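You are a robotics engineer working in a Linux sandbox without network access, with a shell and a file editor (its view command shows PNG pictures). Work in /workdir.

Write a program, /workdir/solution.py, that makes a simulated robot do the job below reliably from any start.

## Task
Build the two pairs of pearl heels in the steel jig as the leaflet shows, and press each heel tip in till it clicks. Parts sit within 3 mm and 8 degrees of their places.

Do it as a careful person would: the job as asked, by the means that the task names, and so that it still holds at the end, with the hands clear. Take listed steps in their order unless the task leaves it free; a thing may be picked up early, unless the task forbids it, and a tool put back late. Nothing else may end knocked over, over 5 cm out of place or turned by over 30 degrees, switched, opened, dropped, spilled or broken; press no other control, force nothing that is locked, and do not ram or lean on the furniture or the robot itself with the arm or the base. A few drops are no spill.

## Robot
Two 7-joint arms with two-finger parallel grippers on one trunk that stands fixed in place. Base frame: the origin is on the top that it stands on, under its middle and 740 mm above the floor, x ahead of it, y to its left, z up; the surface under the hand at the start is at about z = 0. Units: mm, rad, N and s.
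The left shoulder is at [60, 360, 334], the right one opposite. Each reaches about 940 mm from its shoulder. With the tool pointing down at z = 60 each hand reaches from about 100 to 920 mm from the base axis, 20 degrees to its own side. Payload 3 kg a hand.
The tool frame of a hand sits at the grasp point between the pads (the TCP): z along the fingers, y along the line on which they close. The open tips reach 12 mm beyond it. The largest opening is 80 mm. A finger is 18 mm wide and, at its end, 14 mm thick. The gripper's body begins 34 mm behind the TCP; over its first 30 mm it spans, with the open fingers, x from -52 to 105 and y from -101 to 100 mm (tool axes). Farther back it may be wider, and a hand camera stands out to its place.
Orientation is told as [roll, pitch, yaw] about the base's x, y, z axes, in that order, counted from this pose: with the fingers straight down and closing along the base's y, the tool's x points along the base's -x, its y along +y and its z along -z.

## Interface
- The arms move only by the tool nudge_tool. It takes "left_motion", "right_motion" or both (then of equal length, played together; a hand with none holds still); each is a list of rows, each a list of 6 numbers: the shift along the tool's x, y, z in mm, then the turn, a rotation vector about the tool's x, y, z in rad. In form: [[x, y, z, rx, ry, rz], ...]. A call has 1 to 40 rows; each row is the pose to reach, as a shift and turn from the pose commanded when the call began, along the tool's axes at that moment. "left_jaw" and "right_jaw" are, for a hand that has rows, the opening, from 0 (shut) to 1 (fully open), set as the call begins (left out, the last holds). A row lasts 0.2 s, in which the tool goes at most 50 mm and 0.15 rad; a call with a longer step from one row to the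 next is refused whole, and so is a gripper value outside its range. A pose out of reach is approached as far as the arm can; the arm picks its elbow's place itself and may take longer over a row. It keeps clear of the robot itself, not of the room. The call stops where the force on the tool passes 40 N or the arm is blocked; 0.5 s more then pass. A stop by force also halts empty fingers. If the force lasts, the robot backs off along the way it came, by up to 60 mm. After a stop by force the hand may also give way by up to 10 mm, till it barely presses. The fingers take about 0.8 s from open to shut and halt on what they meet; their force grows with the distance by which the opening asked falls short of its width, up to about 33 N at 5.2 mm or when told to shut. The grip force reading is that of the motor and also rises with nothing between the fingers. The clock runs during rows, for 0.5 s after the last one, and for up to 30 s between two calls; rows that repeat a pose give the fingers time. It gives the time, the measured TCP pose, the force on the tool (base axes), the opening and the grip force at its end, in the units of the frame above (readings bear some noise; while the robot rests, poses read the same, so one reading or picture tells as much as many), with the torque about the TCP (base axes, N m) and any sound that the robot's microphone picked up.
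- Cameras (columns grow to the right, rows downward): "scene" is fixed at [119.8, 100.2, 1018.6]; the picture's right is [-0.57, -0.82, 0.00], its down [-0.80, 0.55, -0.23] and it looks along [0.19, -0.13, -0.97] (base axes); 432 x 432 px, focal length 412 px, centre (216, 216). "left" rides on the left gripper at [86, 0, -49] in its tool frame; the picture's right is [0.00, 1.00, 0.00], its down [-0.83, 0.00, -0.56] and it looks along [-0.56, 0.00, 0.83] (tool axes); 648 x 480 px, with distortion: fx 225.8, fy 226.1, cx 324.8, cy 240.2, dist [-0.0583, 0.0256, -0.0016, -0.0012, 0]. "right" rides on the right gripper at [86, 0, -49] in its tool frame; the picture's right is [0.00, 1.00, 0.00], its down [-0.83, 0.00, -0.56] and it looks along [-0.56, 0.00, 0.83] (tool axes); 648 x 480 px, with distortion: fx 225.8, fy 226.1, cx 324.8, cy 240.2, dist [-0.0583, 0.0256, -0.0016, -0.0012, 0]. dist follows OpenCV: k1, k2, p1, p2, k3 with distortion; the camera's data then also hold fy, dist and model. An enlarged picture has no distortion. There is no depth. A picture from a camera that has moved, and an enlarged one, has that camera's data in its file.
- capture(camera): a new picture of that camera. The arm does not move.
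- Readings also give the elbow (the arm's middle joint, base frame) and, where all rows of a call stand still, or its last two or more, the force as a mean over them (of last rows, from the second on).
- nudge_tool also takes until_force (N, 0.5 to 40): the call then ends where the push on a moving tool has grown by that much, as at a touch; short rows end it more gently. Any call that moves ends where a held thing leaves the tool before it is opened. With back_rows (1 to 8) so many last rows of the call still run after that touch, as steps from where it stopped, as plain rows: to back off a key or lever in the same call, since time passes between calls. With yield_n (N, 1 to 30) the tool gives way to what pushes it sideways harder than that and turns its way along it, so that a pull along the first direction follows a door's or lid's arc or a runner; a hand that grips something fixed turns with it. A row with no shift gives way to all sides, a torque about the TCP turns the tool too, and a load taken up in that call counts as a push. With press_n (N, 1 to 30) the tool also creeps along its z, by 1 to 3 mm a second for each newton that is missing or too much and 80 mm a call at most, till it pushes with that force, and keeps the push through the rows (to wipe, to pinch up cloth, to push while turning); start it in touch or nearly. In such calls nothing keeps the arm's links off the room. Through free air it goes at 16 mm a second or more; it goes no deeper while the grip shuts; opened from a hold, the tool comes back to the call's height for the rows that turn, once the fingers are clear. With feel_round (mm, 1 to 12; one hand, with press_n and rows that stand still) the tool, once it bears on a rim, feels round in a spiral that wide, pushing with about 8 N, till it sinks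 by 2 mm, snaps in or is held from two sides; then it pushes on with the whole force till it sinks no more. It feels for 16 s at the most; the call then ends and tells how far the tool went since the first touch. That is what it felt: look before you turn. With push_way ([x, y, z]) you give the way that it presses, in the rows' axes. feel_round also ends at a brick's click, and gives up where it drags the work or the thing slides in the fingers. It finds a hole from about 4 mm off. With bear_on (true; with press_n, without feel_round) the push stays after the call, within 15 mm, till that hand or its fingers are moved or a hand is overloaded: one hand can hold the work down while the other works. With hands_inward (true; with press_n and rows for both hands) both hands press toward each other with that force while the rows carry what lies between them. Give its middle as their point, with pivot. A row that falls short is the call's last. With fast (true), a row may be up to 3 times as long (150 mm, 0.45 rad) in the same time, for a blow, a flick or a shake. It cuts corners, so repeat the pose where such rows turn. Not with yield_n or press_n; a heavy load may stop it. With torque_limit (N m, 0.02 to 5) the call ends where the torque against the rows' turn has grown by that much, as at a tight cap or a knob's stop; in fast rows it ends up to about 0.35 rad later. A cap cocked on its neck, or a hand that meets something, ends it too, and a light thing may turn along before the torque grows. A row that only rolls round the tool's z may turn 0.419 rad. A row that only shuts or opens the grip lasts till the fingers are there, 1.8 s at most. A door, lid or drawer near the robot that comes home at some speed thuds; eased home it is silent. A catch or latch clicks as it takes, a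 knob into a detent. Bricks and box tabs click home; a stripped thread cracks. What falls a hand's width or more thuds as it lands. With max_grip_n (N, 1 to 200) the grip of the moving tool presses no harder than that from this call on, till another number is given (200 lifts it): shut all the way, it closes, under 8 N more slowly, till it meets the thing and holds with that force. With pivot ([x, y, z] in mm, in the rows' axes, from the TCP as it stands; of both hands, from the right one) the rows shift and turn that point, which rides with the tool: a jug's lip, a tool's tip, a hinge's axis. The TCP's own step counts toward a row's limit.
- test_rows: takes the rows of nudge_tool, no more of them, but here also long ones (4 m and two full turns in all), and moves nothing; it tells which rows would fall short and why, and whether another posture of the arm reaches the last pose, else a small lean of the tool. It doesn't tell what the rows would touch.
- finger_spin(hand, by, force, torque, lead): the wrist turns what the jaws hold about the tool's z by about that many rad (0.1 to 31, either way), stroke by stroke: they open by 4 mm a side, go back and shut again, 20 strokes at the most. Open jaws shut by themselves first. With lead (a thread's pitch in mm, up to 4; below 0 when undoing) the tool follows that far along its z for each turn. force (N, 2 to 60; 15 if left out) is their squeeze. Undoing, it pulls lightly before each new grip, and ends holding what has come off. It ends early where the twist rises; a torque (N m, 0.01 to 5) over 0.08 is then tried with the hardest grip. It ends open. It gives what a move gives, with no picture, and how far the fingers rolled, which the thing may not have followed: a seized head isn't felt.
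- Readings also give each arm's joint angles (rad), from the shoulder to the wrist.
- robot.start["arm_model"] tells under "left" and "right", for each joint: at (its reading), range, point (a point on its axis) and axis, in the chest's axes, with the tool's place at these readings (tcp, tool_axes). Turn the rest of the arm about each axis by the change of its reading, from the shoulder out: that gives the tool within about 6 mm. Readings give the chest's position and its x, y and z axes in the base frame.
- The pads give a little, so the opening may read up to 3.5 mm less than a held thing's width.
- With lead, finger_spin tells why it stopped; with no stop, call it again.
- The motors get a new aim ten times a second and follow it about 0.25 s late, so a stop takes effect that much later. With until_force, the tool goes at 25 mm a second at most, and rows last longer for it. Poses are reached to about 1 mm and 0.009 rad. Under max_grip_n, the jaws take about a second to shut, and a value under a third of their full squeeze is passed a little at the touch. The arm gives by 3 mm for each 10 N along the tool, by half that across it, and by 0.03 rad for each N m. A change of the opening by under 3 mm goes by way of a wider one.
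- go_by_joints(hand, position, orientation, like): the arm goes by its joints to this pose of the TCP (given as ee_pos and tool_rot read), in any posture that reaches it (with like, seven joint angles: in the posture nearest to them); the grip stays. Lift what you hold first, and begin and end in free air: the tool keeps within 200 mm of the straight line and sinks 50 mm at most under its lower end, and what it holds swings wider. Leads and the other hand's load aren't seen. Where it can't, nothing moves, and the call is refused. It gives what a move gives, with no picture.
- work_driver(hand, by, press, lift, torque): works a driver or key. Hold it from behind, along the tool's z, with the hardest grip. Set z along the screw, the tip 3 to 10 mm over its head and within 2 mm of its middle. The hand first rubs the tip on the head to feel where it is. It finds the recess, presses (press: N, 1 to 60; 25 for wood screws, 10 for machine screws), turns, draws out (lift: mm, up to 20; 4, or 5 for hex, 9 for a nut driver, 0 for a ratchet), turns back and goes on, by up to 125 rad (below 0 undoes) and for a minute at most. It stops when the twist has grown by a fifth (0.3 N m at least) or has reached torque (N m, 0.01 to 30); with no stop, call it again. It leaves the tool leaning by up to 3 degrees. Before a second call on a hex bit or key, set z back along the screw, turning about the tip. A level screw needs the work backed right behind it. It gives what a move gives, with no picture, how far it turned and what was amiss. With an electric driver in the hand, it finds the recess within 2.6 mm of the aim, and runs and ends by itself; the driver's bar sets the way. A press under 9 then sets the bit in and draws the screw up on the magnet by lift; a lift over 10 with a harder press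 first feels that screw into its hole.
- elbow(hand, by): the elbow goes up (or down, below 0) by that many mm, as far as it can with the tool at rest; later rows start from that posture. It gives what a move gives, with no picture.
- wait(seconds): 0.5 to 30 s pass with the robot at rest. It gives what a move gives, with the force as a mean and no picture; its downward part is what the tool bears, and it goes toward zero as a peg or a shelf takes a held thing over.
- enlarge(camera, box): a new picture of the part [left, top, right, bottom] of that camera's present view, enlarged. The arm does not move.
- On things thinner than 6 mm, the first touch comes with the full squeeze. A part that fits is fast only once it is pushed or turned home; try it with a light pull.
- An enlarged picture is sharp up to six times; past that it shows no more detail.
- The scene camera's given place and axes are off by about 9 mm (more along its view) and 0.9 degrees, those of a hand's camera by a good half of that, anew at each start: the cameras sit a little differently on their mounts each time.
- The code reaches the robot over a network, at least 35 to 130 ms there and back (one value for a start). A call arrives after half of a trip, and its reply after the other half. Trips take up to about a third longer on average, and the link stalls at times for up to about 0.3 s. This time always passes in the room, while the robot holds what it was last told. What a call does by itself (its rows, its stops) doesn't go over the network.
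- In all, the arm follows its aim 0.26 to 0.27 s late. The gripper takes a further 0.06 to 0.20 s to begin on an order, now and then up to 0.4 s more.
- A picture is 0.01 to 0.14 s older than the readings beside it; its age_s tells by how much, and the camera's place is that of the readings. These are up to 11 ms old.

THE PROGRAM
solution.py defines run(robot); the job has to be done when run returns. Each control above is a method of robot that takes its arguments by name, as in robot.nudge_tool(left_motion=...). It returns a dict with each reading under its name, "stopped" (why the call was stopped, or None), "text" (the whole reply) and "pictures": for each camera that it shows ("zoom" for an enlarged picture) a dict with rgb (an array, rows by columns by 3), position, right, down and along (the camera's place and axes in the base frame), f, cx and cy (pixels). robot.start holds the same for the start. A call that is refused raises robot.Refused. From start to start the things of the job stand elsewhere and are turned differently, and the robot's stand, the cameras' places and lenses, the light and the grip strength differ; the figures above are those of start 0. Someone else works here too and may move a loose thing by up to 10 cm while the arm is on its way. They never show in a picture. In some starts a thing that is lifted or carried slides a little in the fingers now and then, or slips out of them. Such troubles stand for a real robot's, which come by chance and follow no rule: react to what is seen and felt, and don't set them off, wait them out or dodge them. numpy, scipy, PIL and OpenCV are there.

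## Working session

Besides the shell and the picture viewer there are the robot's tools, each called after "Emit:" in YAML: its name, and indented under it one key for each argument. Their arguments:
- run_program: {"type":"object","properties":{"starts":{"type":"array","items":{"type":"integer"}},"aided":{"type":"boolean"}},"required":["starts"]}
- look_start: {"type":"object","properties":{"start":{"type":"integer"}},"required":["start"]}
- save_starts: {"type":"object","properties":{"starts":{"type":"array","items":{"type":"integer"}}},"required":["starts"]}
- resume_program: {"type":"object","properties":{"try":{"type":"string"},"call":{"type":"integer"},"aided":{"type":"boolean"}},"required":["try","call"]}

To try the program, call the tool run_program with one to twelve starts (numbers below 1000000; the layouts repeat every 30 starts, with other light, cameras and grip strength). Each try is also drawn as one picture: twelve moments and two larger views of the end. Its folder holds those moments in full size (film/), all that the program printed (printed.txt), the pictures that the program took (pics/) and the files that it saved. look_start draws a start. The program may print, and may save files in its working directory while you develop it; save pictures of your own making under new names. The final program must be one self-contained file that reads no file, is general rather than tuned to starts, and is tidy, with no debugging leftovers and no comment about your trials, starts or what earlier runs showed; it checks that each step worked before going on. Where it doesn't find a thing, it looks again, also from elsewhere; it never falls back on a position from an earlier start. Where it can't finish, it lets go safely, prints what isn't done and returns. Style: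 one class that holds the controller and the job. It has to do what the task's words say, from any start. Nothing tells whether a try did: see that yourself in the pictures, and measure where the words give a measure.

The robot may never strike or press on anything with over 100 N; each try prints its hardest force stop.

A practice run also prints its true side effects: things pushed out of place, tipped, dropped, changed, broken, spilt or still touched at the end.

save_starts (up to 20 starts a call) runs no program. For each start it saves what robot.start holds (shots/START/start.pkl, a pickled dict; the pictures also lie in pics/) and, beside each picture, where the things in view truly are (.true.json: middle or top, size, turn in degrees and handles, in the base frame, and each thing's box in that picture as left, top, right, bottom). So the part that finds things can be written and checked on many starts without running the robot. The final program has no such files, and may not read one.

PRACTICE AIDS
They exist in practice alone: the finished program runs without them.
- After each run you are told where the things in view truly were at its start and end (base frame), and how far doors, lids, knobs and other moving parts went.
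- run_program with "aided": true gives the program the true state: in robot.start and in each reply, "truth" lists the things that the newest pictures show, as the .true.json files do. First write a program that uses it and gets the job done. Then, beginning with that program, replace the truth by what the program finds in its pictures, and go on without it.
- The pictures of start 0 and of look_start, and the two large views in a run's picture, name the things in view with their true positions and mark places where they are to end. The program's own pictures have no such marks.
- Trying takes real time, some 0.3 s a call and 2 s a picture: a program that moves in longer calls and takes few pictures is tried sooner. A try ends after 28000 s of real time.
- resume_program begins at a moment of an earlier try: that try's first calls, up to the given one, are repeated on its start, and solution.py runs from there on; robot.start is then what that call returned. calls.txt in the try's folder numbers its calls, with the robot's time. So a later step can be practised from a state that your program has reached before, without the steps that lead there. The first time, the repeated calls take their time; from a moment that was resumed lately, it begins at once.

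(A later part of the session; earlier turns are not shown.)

```bash
cd /workdir && cat src/70_pick.py
```

```text
    # ------------------------------------------------------------ picking up

    def target(self, step):
        """Where a step's part is to end: in the jig, or on the tube of the block that stands there."""
        pose = self.jig @ frame((0, step.y, step.height))
        if step.kind not in ('block', 'keeper'):
            pose[:2, 3] = self.steps[POCKET_YS.index(step.y)].thing.pose[:2, 3]
        return pose

    def crowding(self, tools, ways, opening, without, sink=0.0):
        """A cost for tool poses where the hand has little room on its way in; infinite where it has none."""
        balls = np.vstack([HAND_BALLS + (0, 0, 0, 2.5), finger_balls(opening)])
        centres = carry(tools, balls[:, :3])
        ground = room_gaps([mat_solid(self.jig)], centres, balls[:, 3], 0, 2) + sink
        solids = self.kit_solids(without) + surroundings(self.jig) + robot_feet(self.arms.values())
        path = centres + np.array([0, 12, 30, 60])[:, None, None, None] * np.reshape(ways, (-1, 1, 3))
        gaps = room_gaps(solids, path.reshape((-1,) + centres.shape[1:]), balls[:, 3], -40, 9).reshape(4, -1).min(0)
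        return np.where((ground > 0.6) & (gaps > 1.2), 1.5 * (1 - gaps / 9) ** 2, np.inf)

    def best_placing(self, hand, step, thing, grip, near=None):
        """The best tool pose at which to put a held thing in its place, with its posture and cost."""
        tools = placings(step.kind, self.target(step), grip)
        released = shifted(tools, UP * (PIN_LENGTH / 2 if step.kind == 'tip' else 0))
        costs = self.crowding(released, UP, width_of(step.kind) + 8, thing)
        joints, lift = np.zeros((len(tools), 7)), UP * (HOVER - step.height - lowest_point(step.kind))
        clear = np.isfinite(costs)
        if clear.any():
            joints[clear], effort = self.postures(hand, tools[clear], PARKED, lift)
            costs[clear] += effort + (0 if near is None else 0.2 * np.linalg.norm((joints[clear] - near) * JOINT_WEIGHTS, axis=1))
        k = costs.argmin()
        return Record(tool=tools[k], hover=shifted(tools[k], lift), joints=joints[k], cost=costs[k])

    def clear_grasps(self, thing, anyhow=False):
        """For each direction of the hand, the best grasp of a part that has room; cheapest first.

        anyhow: the grasp need not suit the part's place, so a pearl may be held by any two sides.
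        """
        if thing.kind == 'keeper':
            plans = keeper_grasps(thing, self.jig)
            for plan in plans:
                plan.cost += self.crowding(plan.tool[None], way_up(plan.tool), plan.opening, thing)[0]
            return sorted([plan for plan in plans if np.isfinite(plan.cost)], key=lambda plan: plan.cost)
        pose = frame(thing.pose[:3, 3]) if anyhow and thing.kind == 'pearl' else thing.pose
        waiting, best = grasps(thing.kind, pose, self.columns), {}
        while waiting:
            batch, waiting = waiting[:150], waiting[150:]
            tools = np.array([plan.tool for plan in batch])
            roomy, tight = (self.crowding(tools, way_up(tools), width_of(thing.kind) + play, thing) for play in (14, 6))
            for plan, wide, narrow in zip(batch, roomy, tight + 0.7):
                plan.cost, plan.opening = plan.cost + min(wide, narrow), width_of(thing.kind) + (14 if wide <= narrow else 6)
                if np.isfinite(plan.cost):
                    best[plan.lean, plan.spin] = min(best.get((plan.lean, plan.spin), plan), plan, key=lambda one: one.cost)
            waiting = [plan for plan in waiting if plan.cost + 0.2 < getattr(best.get((plan.lean, plan.spin)), 'cost', np.inf)]
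        return sorted(best.values(), key=lambda plan: plan.cost)

    def best_grasp(self, hand, step, thing, plans):
        """Out of these grasps, the best for a hand that is to do the step, if one is given; None where none will do."""
        best, placing_costs = Record(cost=np.inf), {}
        for first in range(0, len(plans), 48):
            batch = plans[first:first + 48]
            if batch[0].cost + 0.6 > best.cost:
                break
            tools = np.array([plan.tool for plan in batch])
            joints, effort = self.postures(hand, tools, PARKED, way_up(tools) * HOVER)
            costs = [plan.cost for plan in batch] + effort + 0.2 * np.linalg.norm((joints - self.joints(hand)) * JOINT_WEIGHTS, axis=1)
            for k in np.argsort(costs)[:12]:
                plan = batch[k]
                key = plan.lean, plan.spin if thing.kind in ('block', 'keeper') else 0
                if costs[k] < best.cost - 0.1 and key not in placing_costs:
                    placing_costs[key] = self.best_placing(hand, step, thing, inverse(plan.tool) @ thing.pose).cost if step else 0
                if costs[k] + placing_costs.get(key, np.inf) < best.cost:
                    best = Record(hand=hand, thing=thing, tool=plan.tool, hover=shifted(plan.tool, way_up(plan.tool) * HOVER),
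                                  opening=plan.opening, joints=joints[k], cost=costs[k] + placing_costs[key])
        return best if np.isfinite(best.cost) else None

    def hover(self, hand, plan):
        """Bring the tool over a planned pose, and make sure that the arm can go down to it."""
        near = abs(plan.joints - self.joints(hand)).max() < 0.35 and self.reaches(hand, [plan.hover])
        arrived = self.glide(hand, plan.hover) is None if near else self.travel(hand, plan.joints, plan.hover)
        if not (arrived and self.reaches(hand, [plan.tool])):
            self.barred[hand].append(plan.tool)
            raise Setback(f'the {hand} hand does not get there that way')

    def choose_grasp(self, things, step):
        """The best grasp of any of these things, preferring the hand that is at work."""
        plans = []
        choices = [(thing, self.clear_grasps(thing, step is None)) for thing in things]
        for hand in sorted(self.mat, key=lambda one: one != self.hand):
            for thing, clear in choices:
                extra = 1.0 * (hand != self.hand) + 20 * max(0.5 - thing.trust, 0) + 1.5 * thing.tries
                reach = max(np.linalg.norm(pose[:3, 3] - self.arms[hand].base) for pose in [thing.pose] + ([self.target(step)] if step else []))
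                if clear and reach < 860 and all(plan.cost > clear[0].cost + extra + 0.6 for plan in plans):
                    plan = self.best_grasp(hand, step, thing, clear)
                    if plan:
                        plan.cost += extra
                        plans.append(plan)
        return min(plans, key=lambda plan: plan.cost, default=None)

    def find_again(self, hand, known):
        """Measure a part anew from where the hand is."""
        thing = self.examine(hand, middle_of(known.kind, known.pose), 12, (known.kind,), known.supports)
        if thing is None or thing.trust < SURE:
            self.forget([known, thing])
            raise Setback(f'the {known.colour} {known.kind} is no longer there')
        return thing

    def take(self, things, step=None):
        """Pick up one of these parts, in a way that suits the step if one is given. Tells whether there was a way."""
        plan = self.choose_grasp(things, step)
        if plan is None:
            return False
        hand, known = plan.hand, plan.thing
        name = f'the {known.colour} {known.kind}'
        self.use(hand)
        self.hover(hand, plan)
        known.tries += 1
        middle = middle_of(known.kind, known.pose)
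        self.scan(hand, middle, 130)
        thing = self.find_again(hand, known)
        for _ in range(3):
            flat_side = unit(thing.pose[:3, :3] @ (-0.6, 0, 0.4) + 0.7 * UP)
            if step and not thing.turn_known and self.stand_over(hand, middle, 200, flat_side, spread=0.45):
                thing = self.find_again(hand, thing)
        plan = self.best_grasp(hand, step, thing, self.clear_grasps(thing, step is None))
        if plan is None or thing.colour != known.colour:
            raise Setback(f'{name} is not as it seemed')
        way = way_up(plan.tool)
        self.hover(hand, plan)
        if self.glide(hand, shifted(plan.tool, way * 45), 5, plan.opening, until_force=10):
            raise Setback(f'the way down to {name} is not free')
        before = middle_of(thing.kind, thing.pose)
        view = self.look(hand, before, VIEW_RADIUS[thing.kind])
        thing.pose = refit([thing.view, view], thing)
        view.fits = thing.view.fits = [(thing.kind, thing.pose)]
        log('take', thing.kind, thing.colour, 'trust %.2f sup %.2f' % (thing.trust, support(view, thing.kind, thing.pose, 0.8)), before, middle_of(thing.kind, thing.pose) - before, thing.pose[:3, 2], 'cost %.2f' % plan.cost, thing.turn_known)
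        if support(view, thing.kind, thing.pose, 0.8) < 0.13:
            self.forget([thing])
            raise Setback(f'{name} has moved')
        self.close_on(hand, shifted(plan.tool, middle_of(thing.kind, thing.pose) - before), way, width_of(thing.kind))
        self.lift(hand, thing, way)
        return True

    def close_on(self, hand, tool, way, width):
        """Go down to a grasp pose and shut the fingers on something of that width."""
        self.glide(hand, self.approach(hand, tool, way, (22, 14, 7)), 2, until_force=5)
        log('at', (self.tool(hand) - tool)[:3, 3])
        if np.linalg.norm(self.tool(hand)[:3, 3] - tool[:3, 3]) > 3:
            raise Setback('the fingers met something')
        opening = self.opening(hand)
        self.set_fingers(hand, 0)
        if not -5.8 < self.opening(hand) - width < 2.5:
            self.set_fingers(hand, opening)
            raise Setback('the fingers missed')

    def lift(self, hand, thing, way):
        self.held, thing.grip = thing, inverse(self.tool(hand)) @ thing.pose
        thing.width, thing.grip_known, thing.setbacks = self.opening(hand), True, 0
        thing.grip[1, 3] -= middle_of(thing.kind, thing.grip)[1]
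        start = self.aim[hand]
        if self.nudge(hand, [shifted(start, way * rise) for rise in np.r_[2, 5, 10, np.linspace(18, HOVER, 7)]]):
            raise Setback(f'the {thing.kind} does not come free')

    def free_places(self, thing):
        """Tool poses at which a held part could be set down, and what speaks against each."""
        if thing.kind == 'keeper':
            tools = placings('keeper', self.jig @ frame((KEEPER_EDGE + 2, 0, SPACER_TOP + KEEPER_HALF[2])), thing.grip)
            return tools, np.zeros(len(tools))
        grid = np.array([(x, y, MAT_TOP) for x in range(-120, 101, 20) for y in range(-340, 341, 20)], float)
        spots = carry(self.jig, grid)
        room = room_gaps(self.kit_solids(), spots[:, None] + UP * 6, np.zeros(1), -100, 80)
        reach = np.min([abs(np.linalg.norm(spots - self.arms[hand].base, axis=1) - 480) for hand in self.mat], 0)
        costs = np.maximum(80 - room, 0) / 12 + np.linalg.norm(spots - self.tool(self.hand)[:3, 3], axis=1) / 400 + (abs(grid[:, 0]) + reach) / 200
        some = np.argsort(costs)[:48:3]
        tools = frame(spots[some])[:, None] @ resting_tools(thing.kind, thing.grip)
        return tools.reshape(-1, 4, 4), np.repeat(costs[some], tools.shape[1])

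    def set_down(self):
        """Put the held thing down where there is room, so that it can be taken anew."""
        hand, thing = self.hand, self.held
        tools, costs = self.free_places(thing)
        costs += self.crowding(tools, UP, width_of(thing.kind) + 9, thing, 1)
        k = self.travel_to_best(hand, shifted(tools, UP * HOVER), costs + self.postures(hand, tools)[1])
        if k is None:
            raise Setback(f'there is no room to put the {thing.kind} down')
        if not self.glide(hand, shifted(tools[k], UP * 20), 5, until_force=8):
            self.glide(hand, shifted(tools[k], -UP * (3 if thing.grip_known else 15)), 1.5, until_force=4)
        self.held = None
        self.forget([thing])
        self.set_fingers(hand, self.opening(hand) + 10)
        self.rise(hand)
        if thing.kind != 'keeper':
            self.take_stock(tools[k][:3, 3])

    def best_drag(self, hand, thing):
        """The best way for a fingertip to draw a part along the ground, to where it has more room."""
        middle, mat = middle_of(thing.kind, thing.pose), [mat_solid(self.jig)]
        ground = ground_height(mat, middle[None])[0]
        shifts = spins(24)[:, :3, 0] * DRAG
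        track = middle + shifts[:, None] * np.linspace(1 / 3, 1, 3)[:, None]
        gaps = [room_gaps(self.kit_solids(thing), track[:, k:], np.zeros(3 - k), -100, 60) - radius_of(thing.kind) for k in (0, 2)]
        room = np.minimum(gaps[1] + 10, np.linalg.norm(track[:, 2:, :2] - self.columns[:, :2], axis=2).min(1) - 125)
        room[(gaps[0] < 0) | (ground_height(mat, track[:, 2]) != ground)] = -np.inf
        tools = fingertip_poses(np.r_[middle[:2], 2 * middle[2] - ground])
        tools = tools[hull_gaps(tools, self.columns) > LEAST_GAP]
        best = Record(cost=np.inf)
        for way in np.argsort(-room)[:4 * bool(len(tools))]:
            ends = shifted(tools, shifts[way])
            costs = self.crowding(tools, UP, WIDE_OPEN, thing) + self.crowding(ends, UP, WIDE_OPEN, thing) + max(35 - room[way], 0) / 3
            clear = np.flatnonzero(np.isfinite(costs))
            if len(clear):
                joints, effort = self.postures(hand, tools[clear], PARKED, UP * HOVER)
                costs = costs[clear] + np.maximum(effort, self.postures(hand, ends[clear], PARKED, UP * HOVER)[1])
                if costs.min() < best.cost:
                    tool = tools[clear[costs.argmin()]]
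                    best = Record(hand=hand, thing=thing, tool=tool, hover=shifted(tool, UP * HOVER), shift=shifts[way],
                                  joints=joints[costs.argmin()], cost=costs.min())
        return best

    def drag(self, things):
        """Draw one of these parts out of its corner, with a fingertip pressed lightly on it."""
        plan = min((self.best_drag(hand, thing) for hand in self.mat for thing in things), key=lambda plan: plan.cost)
        if not np.isfinite(plan.cost):
            raise Setback(f'there is no way to take the {things[0].colour} {things[0].kind}')
        log('drag', plan.cost, plan.hand, plan.shift, plan.tool[:3, 2], plan.thing.pose[:3, 3], hull_gaps(plan.tool[None], self.columns))
        hand, known = plan.hand, plan.thing
        self.use(hand)
        self.hover(hand, plan)
        self.set_fingers(hand, WIDE_OPEN)
        thing = self.find_again(hand, known)
        tool = shifted(plan.tool, (middle_of(thing.kind, thing.pose) - middle_of(known.kind, known.pose)) * (1, 1, 0))
        self.forget([thing])
        if not self.glide(hand, shifted(tool, UP * 25), 5, until_force=8):
            self.glide(hand, shifted(self.approach(hand, tool, UP, (14, 8, 4)), -UP * 3), 1.2, until_force=3)
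            down = (-UP @ self.aim[hand][:3, :3]).tolist()
            self.nudge(hand, [self.aim[hand]] * 4 + list(line_of_poses(self.aim[hand], shifted(self.aim[hand], plan.shift), 2)),
                       press_n=4, push_way=down)
            self.aim[hand] = self.tool(hand)
        self.rise(hand)
        self.take_stock(thing.pose[:3, 3])

    def shift_part(self, things):
        """Move one of these parts to a free spot, or else a part that crowds them."""
        middles = np.array([middle_of(thing.kind, thing.pose) for thing in things])
        neighbours = [thing for thing in self.loose() if thing.kind in SHAPES
                      and 1 < np.linalg.norm(middles - middle_of(thing.kind, thing.pose), axis=1).min() < 90]
        if self.take(things) or self.take(neighbours):
            self.set_down()
        else:
            self.drag(things)

    def study_keeper(self, hand, keeper):
        """Measure the lying keeper's pose from where the hand is."""
        view = self.look(hand, keeper.pose[:3, 3], 130)
        found = fit_keeper(view, keeper.pose, keeper.pose, (3, 2) + FINE, 1.4)
        if found is None:
            raise Setback('the keeper has moved')
        keeper.pose = found.pose
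        view.fits = [('keeper', found.pose)]
        log('keeper', (inverse(self.jig) @ found.pose)[:3, 3], turn_vector(found.pose[:3, :3] @ self.jig[:3, :3].T) * 1000, found.share)

    def draw_keeper(self, hand, keeper, goal):
        """Bring the keeper to where a hand can take it across; it is pinched between its middle holes."""
        tools = keeper.pose @ frame(UP * max(9, MAT_TOP + 14 - keeper.pose[2, 3])) @ spins(2) @ frame(rotation=TOOL_DOWN)
        k = self.travel_to_best(hand, shifted(tools, UP * HOVER), self.crowding(tools, UP, 44, keeper))
        if k is None:
            raise Setback('the keeper cannot be reached')
        grip = inverse(tools[k]) @ keeper.pose
        self.set_fingers(hand, 44)
        self.study_keeper(hand, keeper)
        self.close_on(hand, keeper.pose @ inverse(grip), UP, KEEPER_WEB)
        gap = (keeper.pose - goal)[:3]
        if abs(gap[:, 3] / (30, 20, 2)).max() > 1 or angle_between(keeper.pose[:3, 2], UP) > 0.03 or abs(keeper.pose[:3, 1] @ goal[:3, 0]) > 0.02:
            self.lift(hand, keeper, UP)
            return self.set_down()
        for _ in range(2):
            self.glide(hand, shifted(self.aim[hand], (goal - self.tool(hand) @ grip)[:3, 3] * (1, 1, 0)), 3, until_force=15)
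        keeper.pose = shifted(keeper.pose, (self.tool(hand) @ grip - keeper.pose)[:3, 3] * (1, 1, 0))
        self.set_fingers(hand, 44)
        self.glide(hand, shifted(self.aim[hand], UP * HOVER), 12)
        self.study_keeper(hand, keeper)

    def fetch_keeper(self, step):
        """Take the keeper; or else clear the way for that by one move."""
        self.use(min(self.mat, key=lambda hand: abs(np.linalg.norm(self.jig[:3, 3] - self.arms[hand].base) - 450) - 100 * (hand == self.hand)))
        keeper = self.find_keeper(self.hand)
        self.scan(self.hand, keeper.pose[:3, 3], 200)
        plan = self.choose_grasp([keeper], step)
        if plan is None:
            goal = self.jig @ frame((KEEPER_EDGE, 0, SPACER_TOP + KEEPER_HALF[2]))
            balls = np.vstack([balls_of('keeper'), [(-x, 0, z, 10) for x in (38, 46) for z in (4, 18)]])
            in_the_way = [thing for thing in self.loose() if thing.kind in SHAPES
                          and room_gaps(solids_of(thing.kind, thing.pose), carry(goal[None], balls[:, :3]), balls[:, 3])[0] < 1]
            if in_the_way:
                return self.shift_part(in_the_way)
            self.draw_keeper(self.hand, keeper, goal)
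            plan = self.choose_grasp(self.loose('keeper'), step)
        if plan:
            log('keeper plan', plan.cost, plan.opening, (inverse(self.jig) @ plan.tool)[:3, 3], plan.tool[:3, 2])
            hand, grip = plan.hand, inverse(plan.tool) @ keeper.pose
            self.use(hand)
            self.hover(hand, plan)
            self.set_fingers(hand, plan.opening)
            self.study_keeper(hand, keeper)
            self.close_on(hand, keeper.pose @ inverse(grip), way_up(plan.tool), width_of('keeper'))
            self.lift(hand, keeper, way_up(plan.tool))

    def fetch(self, step):
        """Take a part for the step; or else move one so that it can be taken."""
        if step.kind == 'keeper':
            return self.fetch_keeper(step)
        if (step.kind, step.colour) in self.missing() and not self.loose(step.kind, step.colour):
            self.take_stock()
        things = self.loose(step.kind, step.colour)
        if not things:
            raise Setback(f'no {step.colour} {step.kind} is found')
        if not self.take(things, step) and not self.look_closer(things):
            self.shift_part(things)
```

```bash
cd /workdir && cat src/00_head.py src/45_grips.py src/50_core.py
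```

```text
"""Build two pairs of pearl heels in the steel jig, in the order of the leaflet.

Lengths are in mm. A pose is a 4 x 4 matrix in the base frame. Things are found by fitting their
contours to enlarged pictures of the hand cameras, which are first calibrated on the jig.
"""
import heapq
from functools import partial
from types import SimpleNamespace as Record

import cv2
import numpy as np
from scipy import sparse
from scipy.spatial.transform import Rotation

HANDS = ('left', 'right')
UP = np.array([0.0, 0.0, 1.0])
TOOL_DOWN = np.diag([-1.0, 1.0, -1.0])
WRIST, WIDE_OPEN, HOVER, DRAG = 207.0, 80.0, 110.0, 45.0
PARKED = np.array([0.0, -1.1, 0.0, 2.3, 0.0, 1.95, 0.0])
JOINT_WEIGHTS = np.array([1.0, 1.0, 0.8, 0.8, 0.5, 0.5, 0.35])
RAY_STEPS = np.array([0.8, 1.6, 3, 5, 7.5, 10, 14, 19, 25, 32, 40])
FINE = (1.2, 0.8, 0.5, 0.35)
SURE, ATTEMPTS, PECKS, LEAST_GAP = 0.44, 12, 16, -1.0
SURVEY_SIDES = ((0, 0, 1), (-0.1, 0, 1), (-0.3, 0.5, 1), (-0.3, -0.5, 1))
VIEW_RADIUS = {'block': 45, 'keeper': 110, 'ring': 22, 'pearl': 24, 'tip': 22}
# Where along the jig the camera aims, the hand's yaw from the arm's heading, and the side that it looks from.
CALIBRATION_VIEWS = ((0, 0.0, (-0.6, 0, 1)), (90, 1.5, (0, 0.2, 1)), (-90, 1.0, (-0.2, 0, 1)),
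                     (90, -0.5, (0.1, 0, 1)), (-90, -1.4, (0, 0.2, 1)), (0, -2.3, (-0.3, -0.2, 1)))

# The kit. The jig's frame lies on the table, under the middle of the row of pockets; y runs along the row.
MAT_TOP, POCKET_FLOOR, POCKET_RIM, POST_SHOULDER, POST_TOP = 9.0, 19.8, 22.2, 34.0, 46.0
MAT_HALF = np.array([170.0, 420.0])
POCKET_YS, POST_Y = (87.0, 29.0, -29.0, -87.0), 132.0
POCKET_RADIUS, POCKET_FLAT = 22.5, 18.3
KEEPER_HALF, KEEPER_WEB, KEEPER_EDGE, SPACER_TOP = np.array([26.0, 146.0, 4.0]), 25.0, 98.5, 21.0
SHOULDER, TUBE_TOP, PIN_LENGTH = 26.0, 60.0, 11.9
KIT = {('block', 'pink'): 2, ('block', 'silver'): 2, ('ring', 'gold'): 2, ('ring', 'silver'): 2,
       ('pearl', 'white'): 2, ('pearl', 'grey'): 2, ('tip', 'black'): 4}

# Turned parts, with z along the axis. outer, bore: (z, radius). flat: how far from the axis the -x side is cut.
# rims: (radius, z, fillet, rise of the two faces' normals, shows as a crease, polarity).
# flanks: (radius, z, rise of the normal, length). grip: the stretch of the axis that the pads take hold of.
# floor: the fingers stay above this z.
SHAPES = {
    'block': Record(
        flat=17.4, ball=0, width=8.0, grip=(37.0, 55.0), floor=29.0, bottom=0.0, top=60.0, middle=20.0,
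        outer=[(0, 21.4), (8, 21.1), (12, 18), (16, 15.2), (20, 13.3), (25.9, 11.7), (26, 4), (60, 3.8)],
        bore=[(50, -1), (57, 1.6), (60, 2.5)],
        rims=[(21.5, 0.2, 0.2, -90, 0, 0, 0), (17.9, 6.6, 3.8, 0, 40, 0, 0), (12.0, 25.9, 0, 15, 90, 1, 0),
              (3.45, 60.1, 0, 35, 90, 1, 0), (2.5, 60.1, 0, 90, 150, 1, -1), (3.97, 59.2, 0, 0, 35, 0, 0)],
        flanks=[(21.7, z, 0, 2) for z in (2, 4, 6)] + [(3.97, z, 0, 2.5) for z in np.arange(28, 59, 2.5)]),
    'ring': Record(
        flat=99, ball=0, width=25.0, grip=(-3.7, 3.7), floor=-3.0, bottom=-3.75, top=3.75, middle=0.0,
        outer=[(-3.7, 10), (-2.8, 12.5), (2.8, 12.5), (3.7, 10)],
        bore=[(-3.7, 5.2), (-2.9, 4.4), (2.9, 4.4), (3.7, 5.2)],
        rims=[(12.05, 2.8, 0.5, -30, 80, 0, 0), (12.05, -2.8, 0.5, -80, 30, 0, 0),
              (12.55, 3.0, 0, -90, 0, 1, 0), (12.55, -3.0, 0, 0, 90, 1, 0),
              (5.17, 3.7, 0, 90, 135, 1, 0), (4.38, 2.9, 0, 135, 180, 1, 0),
              (5.17, -3.7, 0, -90, -135, 1, 0), (4.38, -2.9, 0, -135, -180, 1, 0)],
        flanks=[]),
    'pearl': Record(
        flat=99, ball=14.98, width=30.0, grip=(-5.0, 5.0), floor=-12.0, bottom=-13.0, top=13.0, middle=0.0,
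        outer=[(z, np.sqrt(15 ** 2 - z ** 2) - 0.1) for z in np.linspace(-13, 13, 15)],
        bore=[(-13, 5.2), (-12.2, 4.4), (12.2, 4.4), (13, 5.2)],
        rims=[(5.17, 13.0, 0, 90, 135, 1, 0), (4.38, 12.2, 0, 135, 180, 1, -1), (7.2, 13.0, 0, 60, 90, 0, 0),
              (5.17, -13.0, 0, -90, -135, 1, 0), (4.38, -12.2, 0, -135, -180, 1, -1), (7.2, -13.0, 0, -90, -60, 0, 0)],
        flanks=[]),
    'tip': Record(
        flat=99, ball=0, width=18.0, grip=(-5.5, 5.5), floor=-9.5, bottom=-17.4, top=6.0, middle=0.0,
        outer=[(-17.4, 1.6), (-5.5, 1.6), (-5.4, 8.7), (6, 8.7)], bore=[(0, -1)],
        rims=[(7.65, 4.7, 1.3, 0, 90, 0, 0), (8.95, -1.3, 0, -1, 1, 1, -1), (8.65, -5.2, 0.3, -90, 0, 1, 0),
              (0.6, -16.4, 1.0, -90, 0, 0, 0)],
        flanks=[(8.95, z, 0, 2) for z in (-4, 0, 2, 4)] + [(1.6, z, 0, 1.5) for z in np.arange(-15.5, -6, 1.5)]),
}


# ---------------------------------------------------------------- grips and places

def width_of(kind):
    return SHAPES[kind].width if kind in SHAPES else 2 * KEEPER_HALF[0]


def radius_of(kind):
    return max(radius for _, radius in SHAPES[kind].outer)


def grips(kind, many):
    """Ways to hold a part with the pads parallel to its axis: its poses in the tool's frame, their leans and costs."""
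    shape = SHAPES[kind]
    leans, xs = np.radians(np.arange(-180, 180, 5 if many else 15)), [-6, -3, 0, 3, 6] + [-7.5, 7.5] * many
    lean, x, z = (one.ravel() for one in np.meshgrid(leans, xs, (0, 3, 6, 7.5, 9, 10.5)))
    axes = turn(lean[:, None] * (0, 1, 0)) @ TOOL_DOWN
    poses = frame(np.c_[x, 0 * x, z] - np.mean(shape.grip) * axes[:, :, 2], axes)
    line = carry(poses, np.linspace(*shape.grip, 21)[:, None] * UP)
    covered = ((abs(line[..., 0]) < 8.5) & (line[..., 2] > -7) & (line[..., 2] < 11.8)).mean(1)
    lowest = carry(inverse(poses), np.array([(-9.0, 0, 12), (9, 0, 12)]))[..., 2].min(1)
    good = (covered > 0.55) & (lowest > shape.floor - 0.01)
    return poses[good], lean[good], (3 * (1 - covered) + 1.2 * abs(lean) + 0.06 * abs(x) + 0.03 * z)[good]


def grasps(kind, pose, columns):
    """Tool poses from which a resting part can be taken, cheapest first: tool, cost, lean and spin about the part.

    columns: the balls of the arms' feet. Near them few grasps have room, so more are tried.
    """
    poses, leans, costs = grips(kind, bool(np.linalg.norm(columns[:, :2] - pose[:2, 3], axis=1).min() < 180))
    level = spun_toward(pose, np.cross(UP, pose[:3, 2]) + (0, 1e-3, 0))
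    tools = (level @ spins(24)[:, None] @ inverse(poses)).reshape(-1, 4, 4)
    spin, index = np.divmod(np.arange(len(tools)), len(poses))
    tilt, bank = angle_between(tools[:, :3, 2], -UP), abs(tools[:, 2, 1])
    gaps = hull_gaps(tools, columns)
    costs = costs[index] + 0.5 * tilt + 1.2 * tilt ** 2 + 2 * bank + 0.15 * np.maximum(20 - gaps, 0)
    if kind == 'block':
        costs += 0.6 * np.maximum(tools[:, :3, 0] @ pose[:3, 0], 0)
    return [Record(tool=tools[k], cost=costs[k], lean=leans[index[k]], spin=spin[k])
            for k in np.argsort(costs) if tilt[k] < 1.1 and bank[k] < 0.45 and gaps[k] > LEAST_GAP]


def keeper_grasps(thing, jig):
    """Grasps across the keeper, with the hand leaning away from the leaflet."""
    level = thing.pose @ spins(2)[int(thing.pose[:3, 0] @ jig[:3, 0] < 0)]
    plans = []
    for lean in (0.0, 0.06, 0.09, 0.12, 0.15):
        for opening in (58, 62, 66):
            for y in (0, -58, 58):
                for spin, yaw in enumerate((np.pi / 2, -np.pi / 2)):
                    axes = turn((0, -lean, 0)) @ tool_axes(yaw=yaw)
                    far_tip = np.array([KEEPER_HALF[0] + 3, y, max(lean * 20 - 5.5, MAT_TOP + 2 + lean * 80 - level[2, 3])])
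                    tool = level @ frame(far_tip - axes @ (0, np.sign(axes[0, 1]) * opening / 2, 12), axes)
                    plans.append(Record(tool=tool, opening=opening, lean=lean, spin=(spin, y, opening),
                                        cost=2 * lean + abs(y) / 58 + (opening - 58) / 12))
    return plans


def fingertip_poses(point):
    """Poses of the open hand in which the lowest edge of one finger rests on a point."""
    yaw, pitch, side = (one.ravel() for one in np.meshgrid(
        np.arange(36) * np.pi / 18, (-1.05, -0.95, -0.85, -0.7, -0.4, 0, 0.3, 0.45), (1, -1)))
    axes = Rotation.from_euler('yz', np.c_[pitch, yaw]).as_matrix() @ TOOL_DOWN
    edge = np.c_[-9 * np.sign(pitch), side * (WIDE_OPEN / 2 + 5), np.full(len(yaw), 12)]
    return frame(point - np.einsum('nij,nj->ni', axes, edge), axes)


def way_up(tools):
    """The steepest way out along the pads."""
    return unit(UP - tools[..., :3, 1] * tools[..., 2:3, 1])


def lowest_point(kind):
    return SHAPES[kind].bottom if kind in SHAPES else -KEEPER_HALF[2]


def placings(kind, target, grip):
    """Tool poses that bring a held thing to a target."""
    return target @ spins({'block': 1, 'keeper': 2}.get(kind, 24)) @ inverse(grip)


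def resting_tools(kind, grip):
    """Tool poses that set a held part down over the origin, upright if the hand can lean so far, or else lying."""
    pitches = np.radians(np.arange(-60, 61, 2))
    rises = np.array([tool_axes(pitch=pitch)[2] @ grip[:3, 2] for pitch in pitches])
    if kind in ('ring', 'pearl'):
        costs = np.arccos(np.minimum(abs(rises), 1))
    else:
        costs = np.where(rises > 0.999, np.arccos(np.minimum(rises, 1)), 1 + abs(rises + 0.3 * (kind == 'block')))
    axes = tool_axes(pitch=pitches[np.argmin(costs + 0.2 * abs(pitches))])
    part = frame(rotation=axes) @ grip
    height = resting_height(kind, part[None, :3, 2])[0]
    return spins(12) @ frame(UP * height - middle_of(kind, part) * (1, 1, 0) - UP * part[2, 3], axes)


def leaflet_steps():
    """The places of the parts, in the leaflet's order. entry: how far over its place a part first meets its seat."""
    def place(kind, colour, y, bottom, entry):
        return Record(kind=kind, colour=colour, y=y, height=bottom - lowest_point(kind), entry=entry, thing=None, done=False)

    shoulder, mouth = POCKET_FLOOR + SHOULDER, POCKET_FLOOR + TUBE_TOP
    heels = list(zip(POCKET_YS, ('pink', 'pink', 'silver', 'silver')))
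    steps = [place('block', colour, y, POCKET_FLOOR, POCKET_RIM - POCKET_FLOOR) for y, colour in heels]
    steps.append(place('keeper', 'blue', 0, POST_SHOULDER, POST_TOP - POST_SHOULDER))
    stacks = {'pink': (('ring', 'gold', 0), ('pearl', 'white', 7.5)), 'silver': (('pearl', 'grey', 0), ('ring', 'silver', 26))}
    for layer in (0, 1):
        for y, heel in heels:
            kind, colour, rise = stacks[heel][layer]
            steps.append(place(kind, colour, y, shoulder + rise, mouth - shoulder - rise))
    return steps + [place('tip', 'black', y, mouth - PIN_LENGTH, PIN_LENGTH) for y in POCKET_YS]


class Setback(Exception):
    """A step did not work as planned."""


class HeelBuilder:
    """Controls both arms and does the job."""

    def __init__(self, robot):
        self.robot, self.reading = robot, robot.start
        chest = frame(self.reading['chest position'], np.transpose(self.reading['chest axes']))
        self.arms = {hand: make_arm(self.reading['arm_model'][hand], chest) for hand in HANDS}
        self.columns = np.vstack([np.c_[arm.centre, arm.radius][arm.link == 0] for arm in self.arms.values()])
        self.aim = {hand: self.tool(hand) for hand in HANDS}
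        self.lens = {hand: self.reading['pictures'][hand] for hand in HANDS}
        self.mount = {hand: inverse(self.tool(hand)) @ camera_pose(self.lens[hand]) for hand in HANDS}
        self.mat = {}
        self.jig = None
        self.things = []
        self.blemishes = []
        self.barred = {hand: [] for hand in HANDS}
        self.held = None
        self.hand = None
        self.steps = leaflet_steps()

    # ------------------------------------------------------------ readings and moves

    def tool(self, hand):
        return frame(self.reading[f'{hand}_ee_pos'], tool_axes(*self.reading[f'{hand}_tool_rot']))

    def joints(self, hand):
        return np.array(self.reading[f'{hand}_joint angles'], float)

    def opening(self, hand):
        return float(self.reading[f'{hand}_width'])

    def rows(self, hand, poses):
        steps = inverse(self.aim[hand]) @ poses
        return np.c_[steps[:, :3, 3], turn_vector(steps[:, :3, :3])].tolist()

    def note(self, hand, reading, aim):
        """Take in the reply to a move. Returns why it stopped early, or None."""
        self.reading = reading
        self.aim[hand] = self.tool(hand) if reading['stopped'] else aim
        if self.held and abs(self.opening(self.hand) - self.held.width) > 3:
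            self.held.width, self.held.grip_known = self.opening(self.hand), False
            raise Setback(f'the {self.held.kind} has slipped')
        return reading['stopped']

    def nudge(self, hand, poses, opening=None, **options):
        """Run the tool through the poses. Returns why it stopped early, or None."""
        if opening is not None:
            options[f'{hand}_jaw'] = float(np.clip(opening / WIDE_OPEN, 0, 1))
        for first in range(0, len(poses), 40):
            chunk = np.array(poses[first:first + 40])
            if self.note(hand, self.robot.nudge_tool(**{f'{hand}_motion': self.rows(hand, chunk)}, **options), chunk[-1]):
                return self.reading['stopped']
        return None

    def glide(self, hand, goal, stride=25.0, opening=None, **options):
        """Move the tool in a straight line, `stride` mm a row."""
        return self.nudge(hand, line_of_poses(self.aim[hand], goal, stride), opening, **options)

    def approach(self, hand, tool, way, distances, key=(0, 0, 0)):
        """Close in on a pose in short steps. Returns the aim for it that makes up for the arm's error at a key point."""
        errors = []
        for distance in distances:
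            aim = shifted(tool, -np.mean(errors, 0)) if errors else tool
            if self.glide(hand, shifted(aim, way * distance), 2.5 if errors else 5, until_force=8):
                break
            errors.append((self.tool(hand) - self.aim[hand])[:3] @ np.r_[key, 1])
        if not errors:
            raise Setback('the hand met something on its way down')
        return shifted(tool, -np.mean(errors[-3:], 0))

    def rise(self, hand, height=150.0):
        """Draw the hand up to that height, out of whatever it is in. Empty fingers then open, out of the camera's way."""
        start, way = self.aim[hand], way_up(self.aim[hand])
        length = (height - start[2, 3]) / way[2]
        if length > 1:
            self.nudge(hand, [shifted(start, way * min(rise, length)) for rise in np.r_[3, 8, np.arange(16, length + 20, 20)]])
        if not self.held and self.opening(hand) < WIDE_OPEN - 5:
            self.set_fingers(hand, WIDE_OPEN)

    def set_fingers(self, hand, opening, **options):
        self.nudge(hand, [self.aim[hand]], opening, **options)

    def reaches(self, hand, poses):
        """Whether the arm could follow straight lines through these poses."""
        reply = self.robot.test_rows(**{f'{hand}_motion': self.rows(hand, np.array(poses))})
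        return f'{hand} hand would fall short' not in reply['text']

    # ------------------------------------------------------------ postures and routes

    def kit_solids(self, without=None):
        things = [thing for thing in self.things if thing is not without and thing is not self.held]
        return fixtures(self.jig) + [solid for thing in things for solid in solids_of(thing.kind, thing.pose)]

    def solids(self):
        return self.kit_solids() + surroundings(self.jig)

    def robot_gaps(self, hand, joints, other_joints=None):
        """For each posture, the smallest gap of the arm to itself, the trunk and the other arm."""
        other = HANDS[hand == 'left']
        centres, radii, links = robot_balls(self.arms[hand], joints)
        others, other_radii, _ = robot_balls(self.arms[other], self.joints(other) if other_joints is None else other_joints)
        fixed, fixed_radii = np.vstack([others[0], TRUNK_BALLS[:, :3]]), np.r_[other_radii, TRUNK_BALLS[:, 3]]
        return np.minimum(ball_gaps(centres[:, links >= 2], radii[links >= 2], fixed, fixed_radii),
                          ball_gaps(centres[:, links >= 6], radii[links >= 6], centres[:, links <= 2], radii[links <= 2]))

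    def hand_gaps(self, tools, opening, grip=None):
        """For each tool pose, the smallest gap of the hand and its load to the room and to wherever parts may lie."""
        balls = np.vstack([HAND_BALLS, finger_balls(opening)])
        if self.held:
            load = balls_of(self.held.kind)
            balls = np.vstack([balls, np.c_[carry(self.held.grip, load[:, :3]), load[:, 3]]])
        bench = box(self.jig, (-400, -540, 0), (200, 540, 70))
        return room_gaps(self.solids() + [bench], carry(tools, balls[:, :3]), balls[:, 3])

    def arm_gaps(self, hand, joints):
        arm = self.arms[hand]
        return room_gaps(self.solids(), arm_balls(arm, joints)[0][:, arm.link >= 3], arm.radius[arm.link >= 3])

    def postures(self, hand, tools, other_joints=None, lift=None):
        """The best joint angles for each tool pose, and their cost; it is infinite where none is clear.

        With `lift`, the angles are those of the pose shifted by it, and both poses have to be clear.
        """
        arm, count = self.arms[hand], len(tools)
        best, costs = np.zeros((count, 7)), np.full(count, np.inf)
        stages = [tools] if lift is None else [tools, shifted(tools, lift)]
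        for swivel in (0.0, 0.8, -0.8):
            left = np.flatnonzero((costs > 0.4) & (np.linalg.norm(tools[:, :3, 3] - WRIST * tools[:, :3, 2] - arm.points[1], axis=1) < 800))
            if not len(left):
                break
            joints, cost = joint_seeds(arm, tools[left], swivel), 0
            for stage in stages:
                joints, solved = solve_joints(arm, stage[left], joints)
                gaps = np.minimum(self.robot_gaps(hand, joints, other_joints), self.arm_gaps(hand, joints) - 15)
                cost = np.maximum(cost, np.where(solved & (gaps > LEAST_GAP), strain(arm, joints) + 6 * np.maximum(1 - gaps / 40, 0) ** 2, np.inf))
            better = cost < costs[left]
            best[left[better]], costs[left[better]] = joints[better], cost[better]
        for pose in self.barred[hand]:
            alike = np.einsum('nij,ij->n', tools[:, :3, :3], pose[:3, :3]) > 1 + 2 * np.cos(0.4)
            near = np.linalg.norm(tools[:, :3, 3] - pose[:3, 3], axis=1) < 45
            costs[near] += np.where(alike[near], np.inf, 0.8)
        return best, costs

    def route(self, hand, goal):
        """Postures that lead to the goal's by clear, straight moves of the joints; None where there is no way."""
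        arm, start, opening = self.arms[hand], self.joints(hand), self.opening(hand)

        def gaps(joints):
            room = np.minimum(self.hand_gaps(tool_pose(arm, joints), opening), self.arm_gaps(hand, joints))
            return np.c_[room, self.robot_gaps(hand, joints)]

        wanted = np.minimum(gaps(np.array([start, goal])).min(0) - 3, (25, 20))
        nodes = np.array([start, goal])
        if (gaps(joint_line(arm, start, goal)) < wanted).any():
            vias = via_postures(arm, start, goal)
            nodes = np.vstack([nodes, vias[(gaps(vias) > wanted + 5).all(1)]])
        spans = np.linalg.norm((nodes[:, None] - nodes) * JOINT_WEIGHTS, axis=2) + 0.3
        queue, came_from, checks = [(0.0, 0.0, 0, 0)], {}, 0
        while queue and checks < 400:
            _, cost, node, parent = heapq.heappop(queue)
            if node in came_from:
                continue
            checks += 1
            if node and len(nodes) > 2 and (gaps(joint_line(arm, nodes[parent], nodes[node])) < wanted).any():
                continue
            came_from[node] = parent
            if node == 1:
                path = [1]
                while path[0]:
                    path.insert(0, came_from[path[0]])
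                return [joints for a, b in zip(path, path[1:]) for joints in short_legs(arm, nodes[a], nodes[b])]
            for other in set(range(len(nodes))) - set(came_from):
                total = cost + spans[node, other]
                heapq.heappush(queue, (total + 1.5 * spans[other, 1], total, other, node))
        return None

    def swing_to(self, hand, joints, pose):
        """Move the joints straight to a posture with that tool pose. Tells whether the arm got there.

        Near the other arm such a move may be refused; the tool is then led along the same way.
        """
        angles = Rotation.from_matrix(pose[:3, :3] @ TOOL_DOWN).as_euler('xyz')
        try:
            reading = self.robot.go_by_joints(hand=hand, position=pose[:3, 3].tolist(), orientation=angles.tolist(),
                                              like=joints.tolist())
            return self.note(hand, reading, pose) is None
        except self.robot.Refused:
            arm = self.arms[hand]
            marks = [self.aim[hand], *tool_pose(arm, np.linspace(self.joints(hand), joints, 9)[1:-1]), pose]
            if not self.reaches(hand, marks[1:]):
                return False
            stopped = self.nudge(hand, np.vstack([line_of_poses(a, b, 25) for a, b in zip(marks, marks[1:])]))
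            log('led', stopped, (self.tool(hand) - pose)[:3, 3], self.joints(hand) - joints)
            return not stopped and np.linalg.norm((self.tool(hand) - pose)[:3, 3]) < 6

    def travel(self, hand, joints, goal=None):
        """Go through free air to a posture; `goal` is the exact tool pose wanted there. Tells whether it got there."""
        legs = self.route(hand, joints)
        if legs is None:
            return False
        poses = tool_pose(self.arms[hand], np.array(legs))
        if goal is not None:
            poses[-1] = goal
        return all(self.swing_to(hand, leg, pose) for leg, pose in zip(legs, poses))

    def travel_to_best(self, hand, tools, costs):
        """Go to the cheapest of these tool poses that can be reached. Returns its index, or None."""
        joints, effort = self.postures(hand, tools)
        costs = costs + effort + 0.15 * np.linalg.norm((joints - self.joints(hand)) * JOINT_WEIGHTS, axis=1)
        costs[self.hand_gaps(tools, self.opening(hand)) < 15] = np.inf
        for k in np.argsort(costs)[:5]:
            if np.isfinite(costs[k]):
                if self.travel(hand, joints[k], tools[k]):
                    return k
                self.barred[hand].append(tools[k])
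        return None

    def use(self, hand):
        """Make way for a hand: park the other arm, high and leaning back."""
        other = HANDS[hand == 'left']
        if abs(self.joints(other) - PARKED).max() > 0.3 and not self.travel(other, PARKED):
            raise Setback(f'the {other} arm cannot be parked')
        self.hand = hand

    # ------------------------------------------------------------ sight

    def look(self, hand, point, radius):
        """An enlarged picture of the hand's camera that shows `radius` mm round a point."""
        lens, tool = self.lens[hand], self.tool(hand)
        rows, columns = lens['rgb'].shape[:2]
        local = carry(inverse(tool @ self.mount[hand]), np.array([point], float))[0]
        slope = local[:2] / max(local[2], 10)
        square = min(slope @ slope, 2.0)
        middle = (lens['cx'], lens['cy']) + lens['f'] * slope * (1 + lens['dist'][0] * square + lens['dist'][1] * square ** 2)
        half = np.array([columns, rows]) * np.clip(lens['f'] * radius * np.sqrt(1 + square) / max(local[2], 10) / rows, 1 / 12, 0.45)
        middle = np.clip(middle, half, (columns, rows) - half)
        picture = self.robot.enlarge(camera=hand, box=np.r_[middle - half, middle + half].astype(int).tolist())['pictures']['zoom']
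        return make_view(picture, tool @ self.mount[hand], tool, self.opening(hand))

    def stand_over(self, hand, point, distance, side=UP, yaw=None, spread=0.35):
        """Bring the hand's camera to that distance from a point, on the given side of it or near that side."""
        sides = sphere_directions(400)
        sides = np.vstack([unit(side), sides[angle_between(sides, side) < spread]])
        yaws = np.arange(12) * np.pi / 6 if yaw is None else yaw + np.array([0, -0.3, 0.3])
        tools = np.array([viewing_pose(self.mount[hand], point, one * distance, angle) for one in sides for angle in yaws])
        costs = np.repeat(3 * angle_between(sides, side), len(yaws)) + 0.8 * angle_between(tools[:, :3, 2], -UP) ** 2
        return self.travel_to_best(hand, tools, costs) is not None

    def calibrate(self, hand):
        """Find how the hand's camera sits on the tool, and the jig's exact pose."""
        heading = np.arctan2(*(self.jig[:3, 3] - self.arms[hand].base)[1::-1])
        views, seen_at = [], []
        for y, yaw, side in CALIBRATION_VIEWS:
            point = carry(self.jig, np.array([(0, y, POCKET_RIM)]))[0]
            if self.stand_over(hand, point, 200, turn(UP * heading) @ side, heading + yaw, 0.3):
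                view = self.look(hand, point * 0.4 + (self.jig[:3, 3] + UP * POCKET_RIM) * 0.6, 125)
                pose = locate_jig(view)
                if pose is not None:
                    views.append(view)
                    seen_at.append(pose)
        if len(views) >= 3:
            mount, jig, quality = calibrate(views, *rough_calibration(views, seen_at, self.mount[hand]), (2.5, 1.5, 0.8, 0.5, 0.4))
            log('calibrate', hand, len(views), quality, mount[:3, 3])
            if quality > 0.6:
                self.mount[hand], self.jig, self.mat[hand] = mount, jig, mat_colour(views)
```

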